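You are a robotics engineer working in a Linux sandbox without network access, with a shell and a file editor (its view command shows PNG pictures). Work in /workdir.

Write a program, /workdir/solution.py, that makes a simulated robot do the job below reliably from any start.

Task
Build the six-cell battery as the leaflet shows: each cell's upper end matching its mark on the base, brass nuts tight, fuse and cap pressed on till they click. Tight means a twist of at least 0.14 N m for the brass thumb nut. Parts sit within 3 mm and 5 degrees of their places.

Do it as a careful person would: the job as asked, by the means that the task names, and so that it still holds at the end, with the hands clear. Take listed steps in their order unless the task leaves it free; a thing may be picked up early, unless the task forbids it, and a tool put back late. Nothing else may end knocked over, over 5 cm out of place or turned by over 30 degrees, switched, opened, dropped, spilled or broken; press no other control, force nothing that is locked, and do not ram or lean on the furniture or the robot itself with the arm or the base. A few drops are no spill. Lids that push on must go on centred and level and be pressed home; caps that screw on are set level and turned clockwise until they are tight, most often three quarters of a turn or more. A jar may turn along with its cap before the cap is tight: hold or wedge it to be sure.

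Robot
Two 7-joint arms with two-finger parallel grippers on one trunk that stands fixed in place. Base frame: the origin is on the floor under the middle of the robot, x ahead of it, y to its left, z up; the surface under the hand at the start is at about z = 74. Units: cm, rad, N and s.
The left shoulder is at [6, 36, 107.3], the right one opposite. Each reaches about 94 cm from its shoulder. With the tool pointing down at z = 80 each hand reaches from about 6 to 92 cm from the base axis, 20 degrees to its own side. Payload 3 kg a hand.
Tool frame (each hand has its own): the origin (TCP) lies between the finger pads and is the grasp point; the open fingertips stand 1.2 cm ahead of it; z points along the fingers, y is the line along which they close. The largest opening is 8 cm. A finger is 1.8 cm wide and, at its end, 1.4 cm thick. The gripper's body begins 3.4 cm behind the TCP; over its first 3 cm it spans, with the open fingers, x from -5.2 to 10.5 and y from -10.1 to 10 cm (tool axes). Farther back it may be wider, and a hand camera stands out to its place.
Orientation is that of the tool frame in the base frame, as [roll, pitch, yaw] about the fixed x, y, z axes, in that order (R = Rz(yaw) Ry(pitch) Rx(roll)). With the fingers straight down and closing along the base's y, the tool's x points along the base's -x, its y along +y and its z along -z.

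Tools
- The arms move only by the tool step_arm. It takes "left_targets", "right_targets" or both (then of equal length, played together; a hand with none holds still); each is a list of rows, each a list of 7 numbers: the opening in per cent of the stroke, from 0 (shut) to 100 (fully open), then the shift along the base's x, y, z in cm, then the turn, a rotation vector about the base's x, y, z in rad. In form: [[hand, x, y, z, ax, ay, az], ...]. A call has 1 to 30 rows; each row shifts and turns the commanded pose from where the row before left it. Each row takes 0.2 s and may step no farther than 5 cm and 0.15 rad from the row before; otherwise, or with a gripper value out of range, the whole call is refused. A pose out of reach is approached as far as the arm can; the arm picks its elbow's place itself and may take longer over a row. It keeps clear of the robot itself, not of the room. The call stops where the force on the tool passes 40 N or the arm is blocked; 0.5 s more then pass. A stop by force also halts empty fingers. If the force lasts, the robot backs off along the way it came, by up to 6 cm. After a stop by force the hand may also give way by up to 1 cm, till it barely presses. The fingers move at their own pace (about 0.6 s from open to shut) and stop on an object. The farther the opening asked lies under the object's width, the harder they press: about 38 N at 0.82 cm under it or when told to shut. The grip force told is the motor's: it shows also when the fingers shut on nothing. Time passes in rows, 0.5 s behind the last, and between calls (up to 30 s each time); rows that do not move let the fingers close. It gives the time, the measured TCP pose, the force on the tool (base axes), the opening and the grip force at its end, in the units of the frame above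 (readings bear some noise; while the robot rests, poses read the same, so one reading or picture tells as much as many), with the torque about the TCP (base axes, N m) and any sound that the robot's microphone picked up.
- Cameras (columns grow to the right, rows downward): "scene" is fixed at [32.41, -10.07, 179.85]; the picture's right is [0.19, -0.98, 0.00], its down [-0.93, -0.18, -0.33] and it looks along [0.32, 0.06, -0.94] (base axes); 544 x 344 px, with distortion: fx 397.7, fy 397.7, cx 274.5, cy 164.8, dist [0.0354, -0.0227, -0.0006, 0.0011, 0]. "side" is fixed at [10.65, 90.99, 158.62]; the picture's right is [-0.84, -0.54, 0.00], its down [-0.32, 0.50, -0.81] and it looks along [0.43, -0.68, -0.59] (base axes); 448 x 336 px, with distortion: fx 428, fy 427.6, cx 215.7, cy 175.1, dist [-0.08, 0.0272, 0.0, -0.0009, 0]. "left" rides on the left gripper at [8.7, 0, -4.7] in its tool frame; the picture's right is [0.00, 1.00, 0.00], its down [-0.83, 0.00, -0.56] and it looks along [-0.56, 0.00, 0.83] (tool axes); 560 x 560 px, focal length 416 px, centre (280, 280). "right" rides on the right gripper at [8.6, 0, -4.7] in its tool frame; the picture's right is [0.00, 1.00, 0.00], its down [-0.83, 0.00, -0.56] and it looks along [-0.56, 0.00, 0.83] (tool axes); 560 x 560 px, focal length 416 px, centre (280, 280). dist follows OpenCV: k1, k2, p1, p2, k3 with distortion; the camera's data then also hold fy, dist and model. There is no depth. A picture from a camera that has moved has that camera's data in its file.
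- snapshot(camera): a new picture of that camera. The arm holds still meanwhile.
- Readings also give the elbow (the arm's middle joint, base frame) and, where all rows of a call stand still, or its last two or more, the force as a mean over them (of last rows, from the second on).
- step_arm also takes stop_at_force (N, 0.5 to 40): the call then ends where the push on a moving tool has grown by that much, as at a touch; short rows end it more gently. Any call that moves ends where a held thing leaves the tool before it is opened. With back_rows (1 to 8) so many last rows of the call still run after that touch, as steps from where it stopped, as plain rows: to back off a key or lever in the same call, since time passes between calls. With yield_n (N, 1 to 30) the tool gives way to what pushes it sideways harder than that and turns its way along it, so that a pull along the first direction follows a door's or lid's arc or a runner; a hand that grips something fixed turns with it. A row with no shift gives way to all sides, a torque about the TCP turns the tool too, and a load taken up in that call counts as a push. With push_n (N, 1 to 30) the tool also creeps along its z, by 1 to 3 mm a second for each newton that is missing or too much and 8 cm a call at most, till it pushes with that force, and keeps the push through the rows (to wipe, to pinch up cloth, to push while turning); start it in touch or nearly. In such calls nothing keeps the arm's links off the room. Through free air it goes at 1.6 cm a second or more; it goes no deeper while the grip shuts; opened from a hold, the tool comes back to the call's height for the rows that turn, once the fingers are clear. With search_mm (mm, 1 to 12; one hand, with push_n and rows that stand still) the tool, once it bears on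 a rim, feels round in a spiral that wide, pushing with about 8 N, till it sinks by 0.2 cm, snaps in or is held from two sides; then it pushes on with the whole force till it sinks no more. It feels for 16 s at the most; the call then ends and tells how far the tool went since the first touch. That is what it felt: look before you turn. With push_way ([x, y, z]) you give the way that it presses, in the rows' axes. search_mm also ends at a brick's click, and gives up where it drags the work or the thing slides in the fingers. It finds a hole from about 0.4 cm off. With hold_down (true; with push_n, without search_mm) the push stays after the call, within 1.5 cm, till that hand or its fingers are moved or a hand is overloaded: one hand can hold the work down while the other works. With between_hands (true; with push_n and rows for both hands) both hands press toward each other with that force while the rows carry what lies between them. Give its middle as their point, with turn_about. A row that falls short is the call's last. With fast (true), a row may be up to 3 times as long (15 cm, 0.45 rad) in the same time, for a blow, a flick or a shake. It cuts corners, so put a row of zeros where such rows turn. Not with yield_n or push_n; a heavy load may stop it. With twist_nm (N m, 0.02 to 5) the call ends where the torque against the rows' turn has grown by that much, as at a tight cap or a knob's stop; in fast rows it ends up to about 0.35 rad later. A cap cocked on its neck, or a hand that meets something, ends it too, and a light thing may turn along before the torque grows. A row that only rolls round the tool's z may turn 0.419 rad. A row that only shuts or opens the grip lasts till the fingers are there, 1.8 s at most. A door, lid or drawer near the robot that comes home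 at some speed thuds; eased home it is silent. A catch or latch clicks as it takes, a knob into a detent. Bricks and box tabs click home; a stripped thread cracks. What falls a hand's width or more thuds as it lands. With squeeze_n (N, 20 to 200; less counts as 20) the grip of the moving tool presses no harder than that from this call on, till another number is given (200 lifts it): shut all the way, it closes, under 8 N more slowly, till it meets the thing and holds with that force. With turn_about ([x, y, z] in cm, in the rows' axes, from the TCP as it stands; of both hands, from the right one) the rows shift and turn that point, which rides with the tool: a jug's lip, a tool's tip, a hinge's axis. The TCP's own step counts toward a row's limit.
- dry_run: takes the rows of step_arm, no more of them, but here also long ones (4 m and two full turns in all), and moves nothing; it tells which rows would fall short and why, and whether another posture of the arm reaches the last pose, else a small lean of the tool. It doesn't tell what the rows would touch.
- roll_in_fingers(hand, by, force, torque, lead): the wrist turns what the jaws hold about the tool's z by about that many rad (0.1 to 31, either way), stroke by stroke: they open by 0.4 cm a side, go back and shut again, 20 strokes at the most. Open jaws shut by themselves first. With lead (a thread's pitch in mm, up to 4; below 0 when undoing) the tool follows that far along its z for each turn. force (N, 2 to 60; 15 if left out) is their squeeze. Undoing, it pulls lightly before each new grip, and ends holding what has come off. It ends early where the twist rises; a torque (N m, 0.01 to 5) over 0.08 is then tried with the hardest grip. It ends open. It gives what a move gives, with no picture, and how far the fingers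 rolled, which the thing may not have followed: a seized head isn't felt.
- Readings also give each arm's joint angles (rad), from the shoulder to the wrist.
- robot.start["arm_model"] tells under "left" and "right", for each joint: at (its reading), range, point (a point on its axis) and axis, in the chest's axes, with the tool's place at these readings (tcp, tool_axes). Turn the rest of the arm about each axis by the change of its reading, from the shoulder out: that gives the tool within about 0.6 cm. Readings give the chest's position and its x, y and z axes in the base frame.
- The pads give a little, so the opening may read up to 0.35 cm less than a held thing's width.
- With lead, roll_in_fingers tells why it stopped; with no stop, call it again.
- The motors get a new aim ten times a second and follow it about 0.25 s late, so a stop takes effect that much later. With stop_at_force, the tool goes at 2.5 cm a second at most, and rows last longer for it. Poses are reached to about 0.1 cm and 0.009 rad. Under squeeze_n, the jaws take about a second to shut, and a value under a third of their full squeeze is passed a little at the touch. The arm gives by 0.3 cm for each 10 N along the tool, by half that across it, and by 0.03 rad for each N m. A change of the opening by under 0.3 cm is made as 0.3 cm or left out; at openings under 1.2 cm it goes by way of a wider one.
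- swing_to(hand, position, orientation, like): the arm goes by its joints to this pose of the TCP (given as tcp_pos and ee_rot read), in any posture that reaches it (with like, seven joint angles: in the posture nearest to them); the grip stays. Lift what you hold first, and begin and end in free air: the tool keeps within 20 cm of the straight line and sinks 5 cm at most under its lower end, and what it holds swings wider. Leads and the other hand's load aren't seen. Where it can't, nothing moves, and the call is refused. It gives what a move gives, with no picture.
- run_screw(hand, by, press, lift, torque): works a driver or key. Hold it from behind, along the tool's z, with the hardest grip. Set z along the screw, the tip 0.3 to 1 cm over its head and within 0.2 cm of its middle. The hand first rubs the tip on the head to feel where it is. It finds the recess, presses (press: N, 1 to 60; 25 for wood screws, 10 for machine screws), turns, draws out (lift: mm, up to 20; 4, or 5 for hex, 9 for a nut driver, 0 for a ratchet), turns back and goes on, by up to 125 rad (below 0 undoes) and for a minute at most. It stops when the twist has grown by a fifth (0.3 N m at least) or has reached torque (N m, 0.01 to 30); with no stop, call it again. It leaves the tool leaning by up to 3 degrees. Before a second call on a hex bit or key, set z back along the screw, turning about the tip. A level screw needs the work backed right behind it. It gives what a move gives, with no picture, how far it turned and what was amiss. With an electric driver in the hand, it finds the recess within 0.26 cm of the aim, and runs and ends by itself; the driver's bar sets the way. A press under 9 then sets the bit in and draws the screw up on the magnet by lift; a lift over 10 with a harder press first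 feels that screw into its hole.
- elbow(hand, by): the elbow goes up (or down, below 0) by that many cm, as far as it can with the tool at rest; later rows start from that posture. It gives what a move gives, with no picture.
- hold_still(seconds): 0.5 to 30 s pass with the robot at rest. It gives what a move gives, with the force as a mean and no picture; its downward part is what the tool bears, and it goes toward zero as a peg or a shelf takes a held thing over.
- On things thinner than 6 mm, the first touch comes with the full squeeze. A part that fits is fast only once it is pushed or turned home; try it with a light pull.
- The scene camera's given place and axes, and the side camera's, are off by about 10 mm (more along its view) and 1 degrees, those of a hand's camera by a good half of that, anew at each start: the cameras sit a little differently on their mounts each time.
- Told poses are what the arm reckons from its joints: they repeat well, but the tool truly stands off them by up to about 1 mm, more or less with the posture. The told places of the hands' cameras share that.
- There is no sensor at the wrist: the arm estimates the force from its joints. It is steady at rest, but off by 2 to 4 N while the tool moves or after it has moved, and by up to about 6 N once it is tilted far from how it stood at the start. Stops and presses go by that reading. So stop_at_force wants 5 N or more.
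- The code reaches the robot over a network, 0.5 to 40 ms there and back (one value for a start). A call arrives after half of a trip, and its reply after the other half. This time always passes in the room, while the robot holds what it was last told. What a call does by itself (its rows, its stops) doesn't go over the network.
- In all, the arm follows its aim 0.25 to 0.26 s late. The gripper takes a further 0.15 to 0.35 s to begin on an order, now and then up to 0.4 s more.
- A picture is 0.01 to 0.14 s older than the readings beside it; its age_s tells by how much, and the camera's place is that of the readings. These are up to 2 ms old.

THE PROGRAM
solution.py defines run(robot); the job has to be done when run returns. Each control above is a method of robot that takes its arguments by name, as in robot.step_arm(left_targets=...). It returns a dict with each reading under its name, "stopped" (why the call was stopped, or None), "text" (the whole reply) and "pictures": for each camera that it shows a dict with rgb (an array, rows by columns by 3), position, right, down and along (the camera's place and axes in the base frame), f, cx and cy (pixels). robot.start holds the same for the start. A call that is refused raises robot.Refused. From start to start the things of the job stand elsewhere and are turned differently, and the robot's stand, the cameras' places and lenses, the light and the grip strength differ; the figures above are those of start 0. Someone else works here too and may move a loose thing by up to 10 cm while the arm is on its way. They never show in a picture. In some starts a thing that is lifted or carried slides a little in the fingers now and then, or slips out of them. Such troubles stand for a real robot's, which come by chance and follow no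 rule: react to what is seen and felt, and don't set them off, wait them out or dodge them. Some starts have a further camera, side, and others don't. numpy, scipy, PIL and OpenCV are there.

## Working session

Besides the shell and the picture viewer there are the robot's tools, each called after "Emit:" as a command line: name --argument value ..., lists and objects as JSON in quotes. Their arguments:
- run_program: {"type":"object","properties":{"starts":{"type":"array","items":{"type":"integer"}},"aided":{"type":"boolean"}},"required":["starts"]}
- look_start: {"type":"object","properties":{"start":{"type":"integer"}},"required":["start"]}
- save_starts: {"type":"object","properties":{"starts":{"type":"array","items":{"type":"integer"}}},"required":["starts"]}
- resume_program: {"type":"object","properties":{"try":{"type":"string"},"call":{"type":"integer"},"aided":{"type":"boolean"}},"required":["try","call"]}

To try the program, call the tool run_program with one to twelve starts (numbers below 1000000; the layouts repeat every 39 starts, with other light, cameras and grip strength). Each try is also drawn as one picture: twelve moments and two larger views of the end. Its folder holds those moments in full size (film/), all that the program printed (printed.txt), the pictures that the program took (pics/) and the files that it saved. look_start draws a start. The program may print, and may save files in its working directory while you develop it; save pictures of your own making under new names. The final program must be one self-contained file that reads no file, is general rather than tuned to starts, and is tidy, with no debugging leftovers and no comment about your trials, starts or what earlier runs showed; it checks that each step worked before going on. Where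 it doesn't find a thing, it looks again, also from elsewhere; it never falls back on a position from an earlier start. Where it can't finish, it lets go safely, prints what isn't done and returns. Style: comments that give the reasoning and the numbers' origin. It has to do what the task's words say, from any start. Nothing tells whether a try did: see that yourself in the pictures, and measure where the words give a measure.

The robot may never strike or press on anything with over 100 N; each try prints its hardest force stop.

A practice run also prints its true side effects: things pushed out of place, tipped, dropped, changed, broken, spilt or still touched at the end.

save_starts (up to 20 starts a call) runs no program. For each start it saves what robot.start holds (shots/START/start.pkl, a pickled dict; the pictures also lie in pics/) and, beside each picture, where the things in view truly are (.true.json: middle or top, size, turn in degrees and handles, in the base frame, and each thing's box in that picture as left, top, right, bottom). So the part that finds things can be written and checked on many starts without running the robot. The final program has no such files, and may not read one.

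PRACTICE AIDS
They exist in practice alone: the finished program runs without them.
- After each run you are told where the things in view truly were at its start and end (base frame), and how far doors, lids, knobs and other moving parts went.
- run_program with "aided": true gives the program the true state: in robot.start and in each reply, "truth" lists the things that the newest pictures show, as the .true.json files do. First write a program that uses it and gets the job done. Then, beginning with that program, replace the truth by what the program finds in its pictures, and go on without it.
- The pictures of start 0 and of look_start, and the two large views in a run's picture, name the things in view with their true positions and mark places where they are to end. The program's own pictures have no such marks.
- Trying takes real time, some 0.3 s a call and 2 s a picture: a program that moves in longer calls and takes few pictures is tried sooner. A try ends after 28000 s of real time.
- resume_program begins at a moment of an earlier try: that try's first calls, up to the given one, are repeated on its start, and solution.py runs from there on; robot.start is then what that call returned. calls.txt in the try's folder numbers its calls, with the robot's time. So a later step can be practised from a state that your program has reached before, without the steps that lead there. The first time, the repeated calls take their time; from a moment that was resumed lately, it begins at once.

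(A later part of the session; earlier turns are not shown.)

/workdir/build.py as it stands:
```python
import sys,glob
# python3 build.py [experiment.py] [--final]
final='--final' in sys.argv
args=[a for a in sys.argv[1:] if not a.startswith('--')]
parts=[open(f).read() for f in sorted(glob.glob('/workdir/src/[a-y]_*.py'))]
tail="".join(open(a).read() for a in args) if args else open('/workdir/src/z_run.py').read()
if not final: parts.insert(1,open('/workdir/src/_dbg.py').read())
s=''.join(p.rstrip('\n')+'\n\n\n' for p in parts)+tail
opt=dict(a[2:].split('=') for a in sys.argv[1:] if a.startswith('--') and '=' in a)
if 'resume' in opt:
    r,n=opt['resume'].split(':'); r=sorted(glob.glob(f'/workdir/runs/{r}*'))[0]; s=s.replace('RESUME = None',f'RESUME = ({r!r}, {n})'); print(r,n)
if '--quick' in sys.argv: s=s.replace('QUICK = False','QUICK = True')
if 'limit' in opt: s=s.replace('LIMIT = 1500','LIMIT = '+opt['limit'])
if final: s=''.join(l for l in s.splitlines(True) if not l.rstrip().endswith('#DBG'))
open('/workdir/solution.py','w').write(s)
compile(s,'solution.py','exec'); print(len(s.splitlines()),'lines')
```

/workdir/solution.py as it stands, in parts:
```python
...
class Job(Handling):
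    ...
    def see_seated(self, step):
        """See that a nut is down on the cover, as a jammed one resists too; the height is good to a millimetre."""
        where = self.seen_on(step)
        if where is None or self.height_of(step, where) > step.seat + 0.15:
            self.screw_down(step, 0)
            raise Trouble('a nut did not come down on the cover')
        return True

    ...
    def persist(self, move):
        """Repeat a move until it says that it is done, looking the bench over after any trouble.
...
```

View /workdir/pics/e.png

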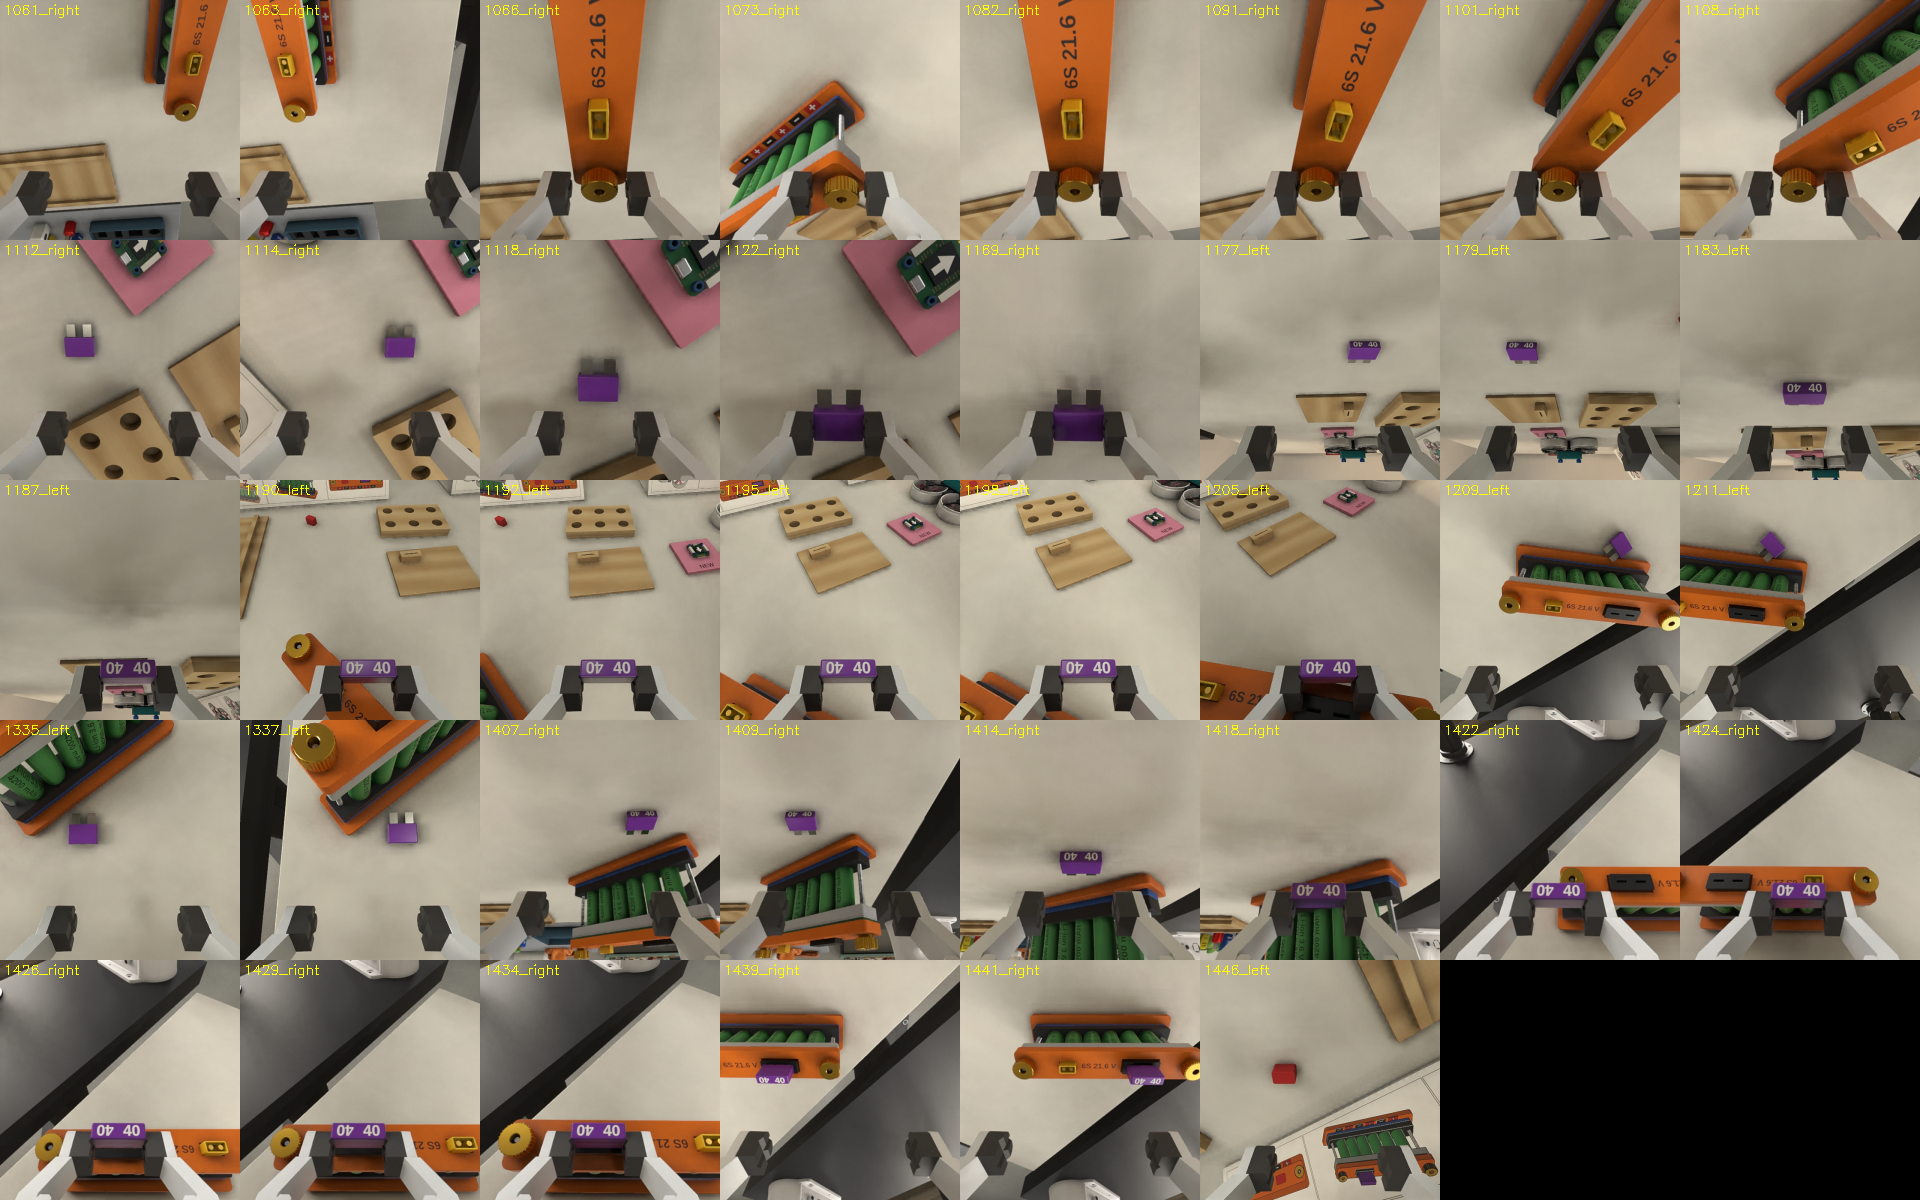

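```bash
cd /workdir; sed -n 2225,2345p solution.py; grep -n "def locate" -A42 solution.py; sed -n 2075,2140p solution.py
```

```text
    def stroke(self, arm, nut, angle, pace=0.41, twist=0.3):
        """Turn the nut in the fingers clockwise and open them.

        Gives where the nut is then, and whether the twist stopped the stroke."""
        # 4 N from above make the thread catch. A row that only rolls the tool may turn 0.419 rad.
        arm.move(shifted(arm.aim, -0.12 * EZ))
        count = int(angle / pace) + 1
        free = arm.follow([arm.aim @ level((0, 0, 0), angle * (k + 1) / count) for k in range(count)], twist_nm=twist)
        arm.grip(NUT_OPENING)
        return self.see_nut(arm, nut - PITCH * angle / (2 * np.pi) * EZ), not free

    def run_down(self, arm, nut, depth):
        """Screw the nut between the open fingers so much further down its post.

        The lightest grip slips on a seated nut before the battery turns along."""
        count = int(depth / PITCH * 2 * np.pi / NUT_STROKE + 0.9)
        for _ in range(count):
            angle = min(depth / PITCH * 2 * np.pi / count, NUT_STROKE)
            self.grip_nut(arm, nut, angle, 20)
            nut, _ = self.stroke(arm, nut, angle)
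        return nut

    def reach_for_nut(self, step):
        """Bring open fingers round a nut on its post, to close across the battery.

        Gives the arm, the nut's place and its gap over the cover."""
        where = self.seen_on(step)
        if where is None:
            raise Trouble('a nut was not seen on its post')
        arm, across = self.over_battery(step, step.seat + 1.4, yaws=(0, 2))
        tool = pose(where[:3, 3] + NUT_GRIP, across[:3, :3])
        arm.opening = NUT_OPENING
        self.go(arm, tool)
        arm.move(tool, pace=1, stop_at_force=8)
        return arm, self.see_nut(arm, where[:3, 3]), self.height_of(step, where) - step.seat

    def screw_down(self, step, gap):
        """Screw a nut down till about that gap is left under it."""
        arm, nut, now = self.reach_for_nut(step)
        self.run_down(arm, nut, now - gap)
        self.let_go(arm)
        return True

    def try_twist(self, arm, nut, twist):
        """A stroke with the hardest grip; a short one, as the battery may turn along from 0.25 N m on."""
        self.grip_nut(arm, nut, 0, 200)
        return self.stroke(arm, nut, 0.7, 0.14, twist)

    def seat(self, step):
        """Run a nut down till a clear twist has stopped the wrist twice.

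        A weak grip may slip first, but six rounds are 4 mm, which is more than the gap can be."""
        arm, nut, gap = self.reach_for_nut(step)
        nut, stops = self.run_down(arm, nut, gap + PITCH / 4), 0
        for _ in range(6):
            nut, stopped = self.try_twist(arm, nut, TIGHT + 0.08)
            stops += stopped
            if stops == 2:
                break
            if not stopped:
                nut = self.run_down(arm, nut, 0.8 * PITCH)
        self.let_go(arm)
        return True

    def pressed_stroke(self, arm, nut, across):
        """Turn a seated nut by 0.4 rad while the fingertips press the cover down on both sides of it.

        Gives where the nut is then, and whether the press held: after a jolt the arm gives way."""
        # 2 mm round the nut leave 4 mm of each fingertip on the cover.
        arm.opening = opening = 2.4
        arm.move(pose(nut + NUT_GRIP, arm.aim[:3, :3]))
        arm.move(pose(nut + NUT_GRIP, turn(0.2 * EZ) @ across))
        # Aimed 3 mm past the touch, the arm presses with 6 to 10 N. With much more,
        # or with a grip of over 36 N, the fingers drag the battery round.
        arm.move(at_height(arm.aim, TABLE + NUT_SEAT + TIP - 0.3), pace=0.15)
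        arm.move(at_height(arm.aim, arm.pose[2, 3] - 0.3))
        arm.grip(0, squeeze_n=36)
        held = not self.rig.readings['stopped']
        arm.follow([arm.aim @ level((0, 0, 0), 0.1 * k) for k in range(1, 5)])
        arm.grip(opening)
        arm.move(at_height(arm.aim, nut[2] + NUT_GRIP[2]))
        return self.see_nut(arm, nut), held

    def tighten(self, step):
        """Turn a seated nut on, well past the twist asked for, and feel that it holds.

        The pads slip at about 0.0065 N m for each newton of grip, which leaves a weak hand no margin.
        Pressing the cover takes load off the nut, so that it turns further, and the cover springs
        back against it. The light grip leaves 0.12 N m, and every 20 degrees add some 0.05."""
        arm, nut, gap = self.reach_for_nut(step)
        across = arm.aim[:3, :3]
        nut, strokes = self.run_down(arm, nut, max(gap, 0.8 * PITCH)), 0
        for _ in range(5):
            nut, held = self.pressed_stroke(arm, nut, across)
            strokes += held
            if strokes == 3:
                break
        felt = any(self.try_twist(arm, nut, TIGHT)[1] for _ in range(3))
        self.let_go(arm)
        if not felt:
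            raise Trouble('a nut still turns freely')
        return True

    def see_seated(self, step):
        """See that a nut is down on the cover, as a jammed one resists too; the height is good to a millimetre."""
        where = self.seen_on(step)
        if where is None or self.height_of(step, where) > step.seat + 0.15:
            self.screw_down(step, 0)
            raise Trouble('a nut did not come down on the cover')
        return True

    def tighten_nuts(self):
        """The stack rests on the cells, 2 cm inside the posts, so one nut alone would lever its far
        end up. Hence the two nuts take turns, and neither is tightened before both are seated."""
        first, second = [step for step in STEPS if step.kind is NUT]
        self.persist(lambda: self.screw_down(second, PITCH / 2))
        for work, step in itertools.product((self.seat, self.see_seated, self.tighten), (first, second)):
            self.persist(lambda: work(step))
        self.tight = True

    def fetch(self, step, parts):
2059:    def locate(self, views, hidden_by=(), firm=False):
2060-        """Measure the battery. Once the cover is on, it is the top that matters, not the base.
2061-
2062-        firm takes its height and level as known, which leaves less doubt about its place."""
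2063-        battery = self.bench.battery
2064-        covered = any(step.kind is COVER for step in STEPS[:self.done])
2065-        # Cells lean in their pockets, and their edges would tilt the fit by that.
2066-        cells = [prism for step in STEPS if step.kind in CELLS for prism in step.shape]
2067-        shape = [prism.unpainted() if prism in cells else prism
2068-                 for prism in battery.kind.shape if prism.high > 8.9 or not covered]
2069-        hidden_by = [*hidden_by, *self.bench.hiding(battery)]
2070-        guess = level((*battery.pose[:2, 3], TABLE), yaw_of(battery.pose))
2071-        spread = np.array([1, 1, 0.002, 1e-4, 1e-4, 0.1] if firm else [1, 1, 0.5, 0.015, 0.015, 0.1])
2072-        narrow = (0.6, 0.3, 0.15, 0.07, 0.05)
2073-        # Turning a nut may have swung the battery clockwise about that post.
2074-        swung = [guess @ level((x, 0, 0), -angle * DEG) @ pose((-x, 0, 0))
2075-                 for angle in (4, 9, 15) * covered for x in (-POST_X, POST_X)]
2076-        where, score = guess, 0.0
2077-        for start, reaches in [(guess, narrow), (guess, (1.8, 1.2, *narrow)), *[(start, narrow) for start in swung]]:
2078-            found = confirm(battery.kind, views, start, spread * reaches[0], reaches, hidden_by,
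2079-                            start @ pose((0, 0, 9 * covered)), shape)
2080-            where, score = max((where, score), found, key=lambda fit: fit[1])
2081-            if score > (PLAIN if covered else 2 * PRESENT):
2082-                break
2083-        if score < PRESENT:
2084-            raise Trouble('the battery is no longer where it was')
2085-        battery.pose = where
2086-
2087-    def height_of(self, step, where):
2088-        """How high the higher foot of a part stands over the base's underside."""
2089-        return apply(inverse(self.bench.battery.pose), step.feet(where))[:, 2].max()
2090-
2091-    def put_on(self, arm, step):
2092-        """Put the part in the hand in its place. False if that can't be done as it is held."""
2093-        battery = self.bench.battery
2094-        for aim in AIMS[self.misses % len(AIMS)]:
2095-            # A small part that was not taken squarely from a flat top is measured poorly,
2096-            # so it is only tried like that when taking it afresh has not helped.
2097-            if step.kind in SMALL and not arm.load.square and self.misses < 3:
2098-                break
2099-            put = self.bench.best_put(arm, step)
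2100-            if not put:
2101-                return False
                 for angle in (4, 9, 15) * covered for x in (-POST_X, POST_X)]
        where, score = guess, 0.0
        for start, reaches in [(guess, narrow), (guess, (1.8, 1.2, *narrow)), *[(start, narrow) for start in swung]]:
            found = confirm(battery.kind, views, start, spread * reaches[0], reaches, hidden_by,
                            start @ pose((0, 0, 9 * covered)), shape)
            where, score = max((where, score), found, key=lambda fit: fit[1])
            if score > (PLAIN if covered else 2 * PRESENT):
                break
        if score < PRESENT:
            raise Trouble('the battery is no longer where it was')
        battery.pose = where

    def height_of(self, step, where):
        """How high the higher foot of a part stands over the base's underside."""
        return apply(inverse(self.bench.battery.pose), step.feet(where))[:, 2].max()

    def put_on(self, arm, step):
        """Put the part in the hand in its place. False if that can't be done as it is held."""
        battery = self.bench.battery
        for aim in AIMS[self.misses % len(AIMS)]:
            # A small part that was not taken squarely from a flat top is measured poorly,
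            # so it is only tried like that when taking it afresh has not helped.
            if step.kind in SMALL and not arm.load.square and self.misses < 3:
                break
            put = self.bench.best_put(arm, step)
            if not put:
                return False
            spin, release = put

            def tool_at(z):
                tool = step.place(battery.pose, z, spin) @ inverse(arm.held)
                return shifted(tool, aim[0] * np.cross(tool[:3, 1], EZ) + aim[1] * tool[:3, 1])

            over = max(step.mouth, POST_TOP) + 1.0
            views = self.views_from(arm, tool_at(over) @ pose((0, 0, -2.5)), 6)
            self.locate(views, firm=step.kind in SMALL)
            self.go(arm, tool_at(over))
            self.measure_load(arm)
            arm.move(tool_at(over))
            if not arm.move(tool_at(step.mouth + 0.45), pace=1, stop_at_force=8):
                continue
            # Part and battery are now in one picture, so the camera's errors are the same for both.
            self.locate([*views, self.measure_load(arm)], firm=step.kind in SMALL)
            arm.settle(tool_at(step.mouth + 0.45), step.feet(arm.held))
            # The arm gives by 0.03 cm for each newton, so it is aimed that much past the seat.
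            last = release if release > step.seat else step.seat - 0.03 * step.force - 0.1
            first = step.mouth - 2 * step.bite if step.kind.long else last
            self.rig.heard = ''
            arm.move(shifted(arm.aim, (first - step.mouth - 0.45) * EZ), pace=0.2, stop_at_force=step.force)
            # A strip that has missed a post swings in the fingers with hardly any force, so look.
            self.measure_load(arm)
            height = self.height_of(step, arm.pose @ arm.held)
            if height < step.mouth - step.bite or self.rig.clicked:
                if step.kind.long:
                    now = self.height_of(step, arm.aim @ arm.held)
                    arm.move(shifted(arm.aim, (last - now) * EZ), pace=0.5, stop_at_force=step.force)
                self.released = True
                if step.kind is NUT:
                    # Of the 0.5 cm down to the cover, half is enough to have it safely on the thread.
                    arm.load = None
                    self.run_down(arm, self.stroke(arm, (arm.pose @ arm.held)[:3, 3], NUT_STROKE)[0], 0.2)
                self.let_go(arm)
                return True
            arm.move(shifted(arm.aim, 1.5 * EZ), pace=0.5)
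        self.misses += 1
        return False
```

```bash
cd /workdir; for r in 064 067; do ls -ld --time-style=full-iso runs/${r}_* | awk '{print $7,$9}'; done; ls -l --time-style=full-iso old/final_5.py old/final_6.py; nproc; sed -n 1040,1150p runs/067_start299/calls.txt | tr '\n' ';'
```

```text
11:15:59.996978405 runs/064_start282
11:15:55.844978230 runs/064_start283
11:17:00.340980950 runs/064_start284
11:09:48.564962739 runs/064_start285
11:17:01.324980992 runs/064_start286
11:14:01.396973403 runs/064_start287
11:09:55.600963035 runs/064_start288
11:23:17.528996859 runs/064_start289
11:14:54.724975652 runs/064_start290
11:15:40.008977562 runs/064_start320
11:10:27.508964381 runs/064_start342
11:13:43.276972638 runs/064_start350
12:15:38.017129320 runs/067_start291
12:17:41.301134520 runs/067_start292
12:13:37.437124234 runs/067_start293
12:37:06.097183649 runs/067_start294
12:17:29.189134009 runs/067_start295
12:14:50.513127316 runs/067_start296
12:15:45.909129653 runs/067_start297
12:15:50.565129849 runs/067_start298
12:22:32.813146815 runs/067_start299
12:12:23.993121136 runs/067_start300
12:16:11.025130712 runs/067_start301
12:14:11.845125685 runs/067_start328
-rw-r--r-- 1 agent agent 129039 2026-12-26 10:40:13.705693305 +0000 old/final_5.py
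-rw-r--r-- 1 agent agent 129498 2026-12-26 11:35:45.030540233 +0000 old/final_6.py
2
1040 1264.3 s step_arm;1041 1265.0 s step_arm;1042 1265.0 s snapshot;1043 1265.8 s step_arm;1044 1266.9 s step_arm;1045 1268.0 s step_arm;1046 1268.7 s step_arm;1047 1269.5 s step_arm;1048 1270.4 s step_arm;1049 1270.4 s snapshot;1050 1271.6 s step_arm;1051 1271.6 s dry_run;1052 1274.5 s step_arm;1053 1274.5 s snapshot;1054 1275.5 s step_arm;1055 1275.5 s snapshot;1056 1276.8 s dry_run;1057 1278.1 s step_arm;1058 1280.6 s step_arm;1059 1280.6 s snapshot;1060 1283.3 s step_arm;1061 1284.5 s step_arm;1062 1285.6 s step_arm;1063 1285.6 s snapshot;1064 1286.6 s dry_run;1065 1286.6 s dry_run;1066 1286.6 s dry_run;1067 1286.6 s dry_run;1068 1286.7 s dry_run;1069 1286.7 s dry_run;1070 1286.7 s dry_run;1071 1286.8 s dry_run;1072 1286.8 s dry_run;1073 1286.8 s dry_run;1074 1286.8 s dry_run;1075 1286.9 s dry_run;1076 1286.9 s dry_run;1077 1287.0 s dry_run;1078 1287.0 s dry_run;1079 1287.0 s dry_run;1080 1287.1 s dry_run;1081 1287.1 s dry_run;1082 1287.2 s dry_run;1083 1287.2 s dry_run;1084 1287.2 s dry_run;1085 1287.3 s dry_run;1086 1287.3 s dry_run;1087 1287.4 s dry_run;1088 1287.4 s dry_run;1089 1287.5 s dry_run;1090 1287.5 s dry_run;1091 1287.5 s dry_run;1092 1287.5 s dry_run;1093 1287.6 s dry_run;1094 1287.6 s dry_run;1095 1287.7 s dry_run;1096 1287.7 s dry_run;1097 1287.8 s dry_run;1098 1287.8 s dry_run;1099 1287.8 s dry_run;1100 1287.8 s dry_run;1101 1287.9 s dry_run;1102 1287.9 s dry_run;1103 1287.9 s dry_run;1104 1287.9 s dry_run;1105 1288.0 s dry_run;1106 1288.0 s dry_run;1107 1288.0 s dry_run;1108 1288.1 s dry_run;1109 1291.6 s step_arm;1110 1291.6 s snapshot;1111 1293.2 s step_arm;1112 1294.3 s step_arm;1113 1295.4 s step_arm;1114 1295.5 s dry_run;1115 1297.0 s step_arm;1116 1299.4 s swing_to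;1117 1303.3 s step_arm;1118 1303.3 s snapshot;1119 1304.3 s step_arm;1120 1304.3 s snapshot;1121 1305.5 s dry_run;1122 1307.0 s step_arm;1123 1309.5 s step_arm;1124 1309.5 s snapshot;1125 1312.0 s step_arm;1126 1313.2 s step_arm;1127 1314.3 s step_arm;1128 1314.3 s snapshot;1129 1314.4 s dry_run;1130 1321.3 s step_arm;1131 1321.3 s snapshot;1132 1322.4 s step_arm;1133 1322.4 s snapshot;1134 1326.5 s step_arm;1135 1326.6 s snapshot;1136 1327.4 s step_arm;1137 1328.1 s step_arm;1138 1328.1 s snapshot;1139 1332.2 s step_arm;1140 1333.1 s step_arm;1141 1334.0 s step_arm;1142 1334.9 s step_arm;1143 1335.8 s step_arm;1144 1338.6 s step_arm;1145 1338.6 s snapshot;1146 1340.6 s step_arm;1147 1341.8 s step_arm;1148 1344.6 s step_arm;1149 1344.6 s snapshot;1150 1345.9 s step_arm;
```

```bash
cd /workdir; python3 - <<'E'
import glob
old="""            self.persist(lambda: work(step))
        self.tight = True
"""
new="""            self.persist(lambda: work(step))
        # The last strokes may have swung the battery round the second post, which shows best at the first.
        self.persist(lambda: self.see_seated(first))
        self.tight = True
"""
n=0
for f in glob.glob('src/*.py'):
    s=open(f).read()
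    if old in s:
        open(f,'w').write(s.replace(old,new)); n+=1; print(f)
print(n)
E
python3 build.py --final; diff old/final_6.py solution.py; python3 -m py_compile solution.py && cp solution.py old/final_7.py; ls runs | sed 's/.*start//' | sort -n | uniq | tr '\n' ' '
```

```text
src/i_build.py
1
2493 lines
2342a2343,2344
>         # The last strokes may have swung the battery round the second post, which shows best at the first.
>         self.persist(lambda: self.see_seated(first))
0 1 13 36 39 40 41 42 43 44 45 46 47 48 49 50 51 52 53 54 55 56 57 58 59 60 61 62 63 64 65 66 67 68 78 79 80 81 84 85 87 89 91 95 96 98 102 104 106 108 113 115 116 121 122 125 127 129 131 132 133 136 138 139 140 142 144 146 148 149 150 151 153 155 156 157 158 159 200 201 202 203 204 205 206 207 208 209 210 211 212 213 214 215 216 217 218 219 220 221 222 223 224 225 226 227 228 251 252 253 254 255 256 257 258 259 260 261 262 263 264 265 266 267 268 269 270 271 272 273 274 275 276 277 278 279 280 281 282 283 284 285 286 287 288 289 290 291 292 293 294 295 296 297 298 299 300 301 302 303 307 309 311 320 328 342 350 
```

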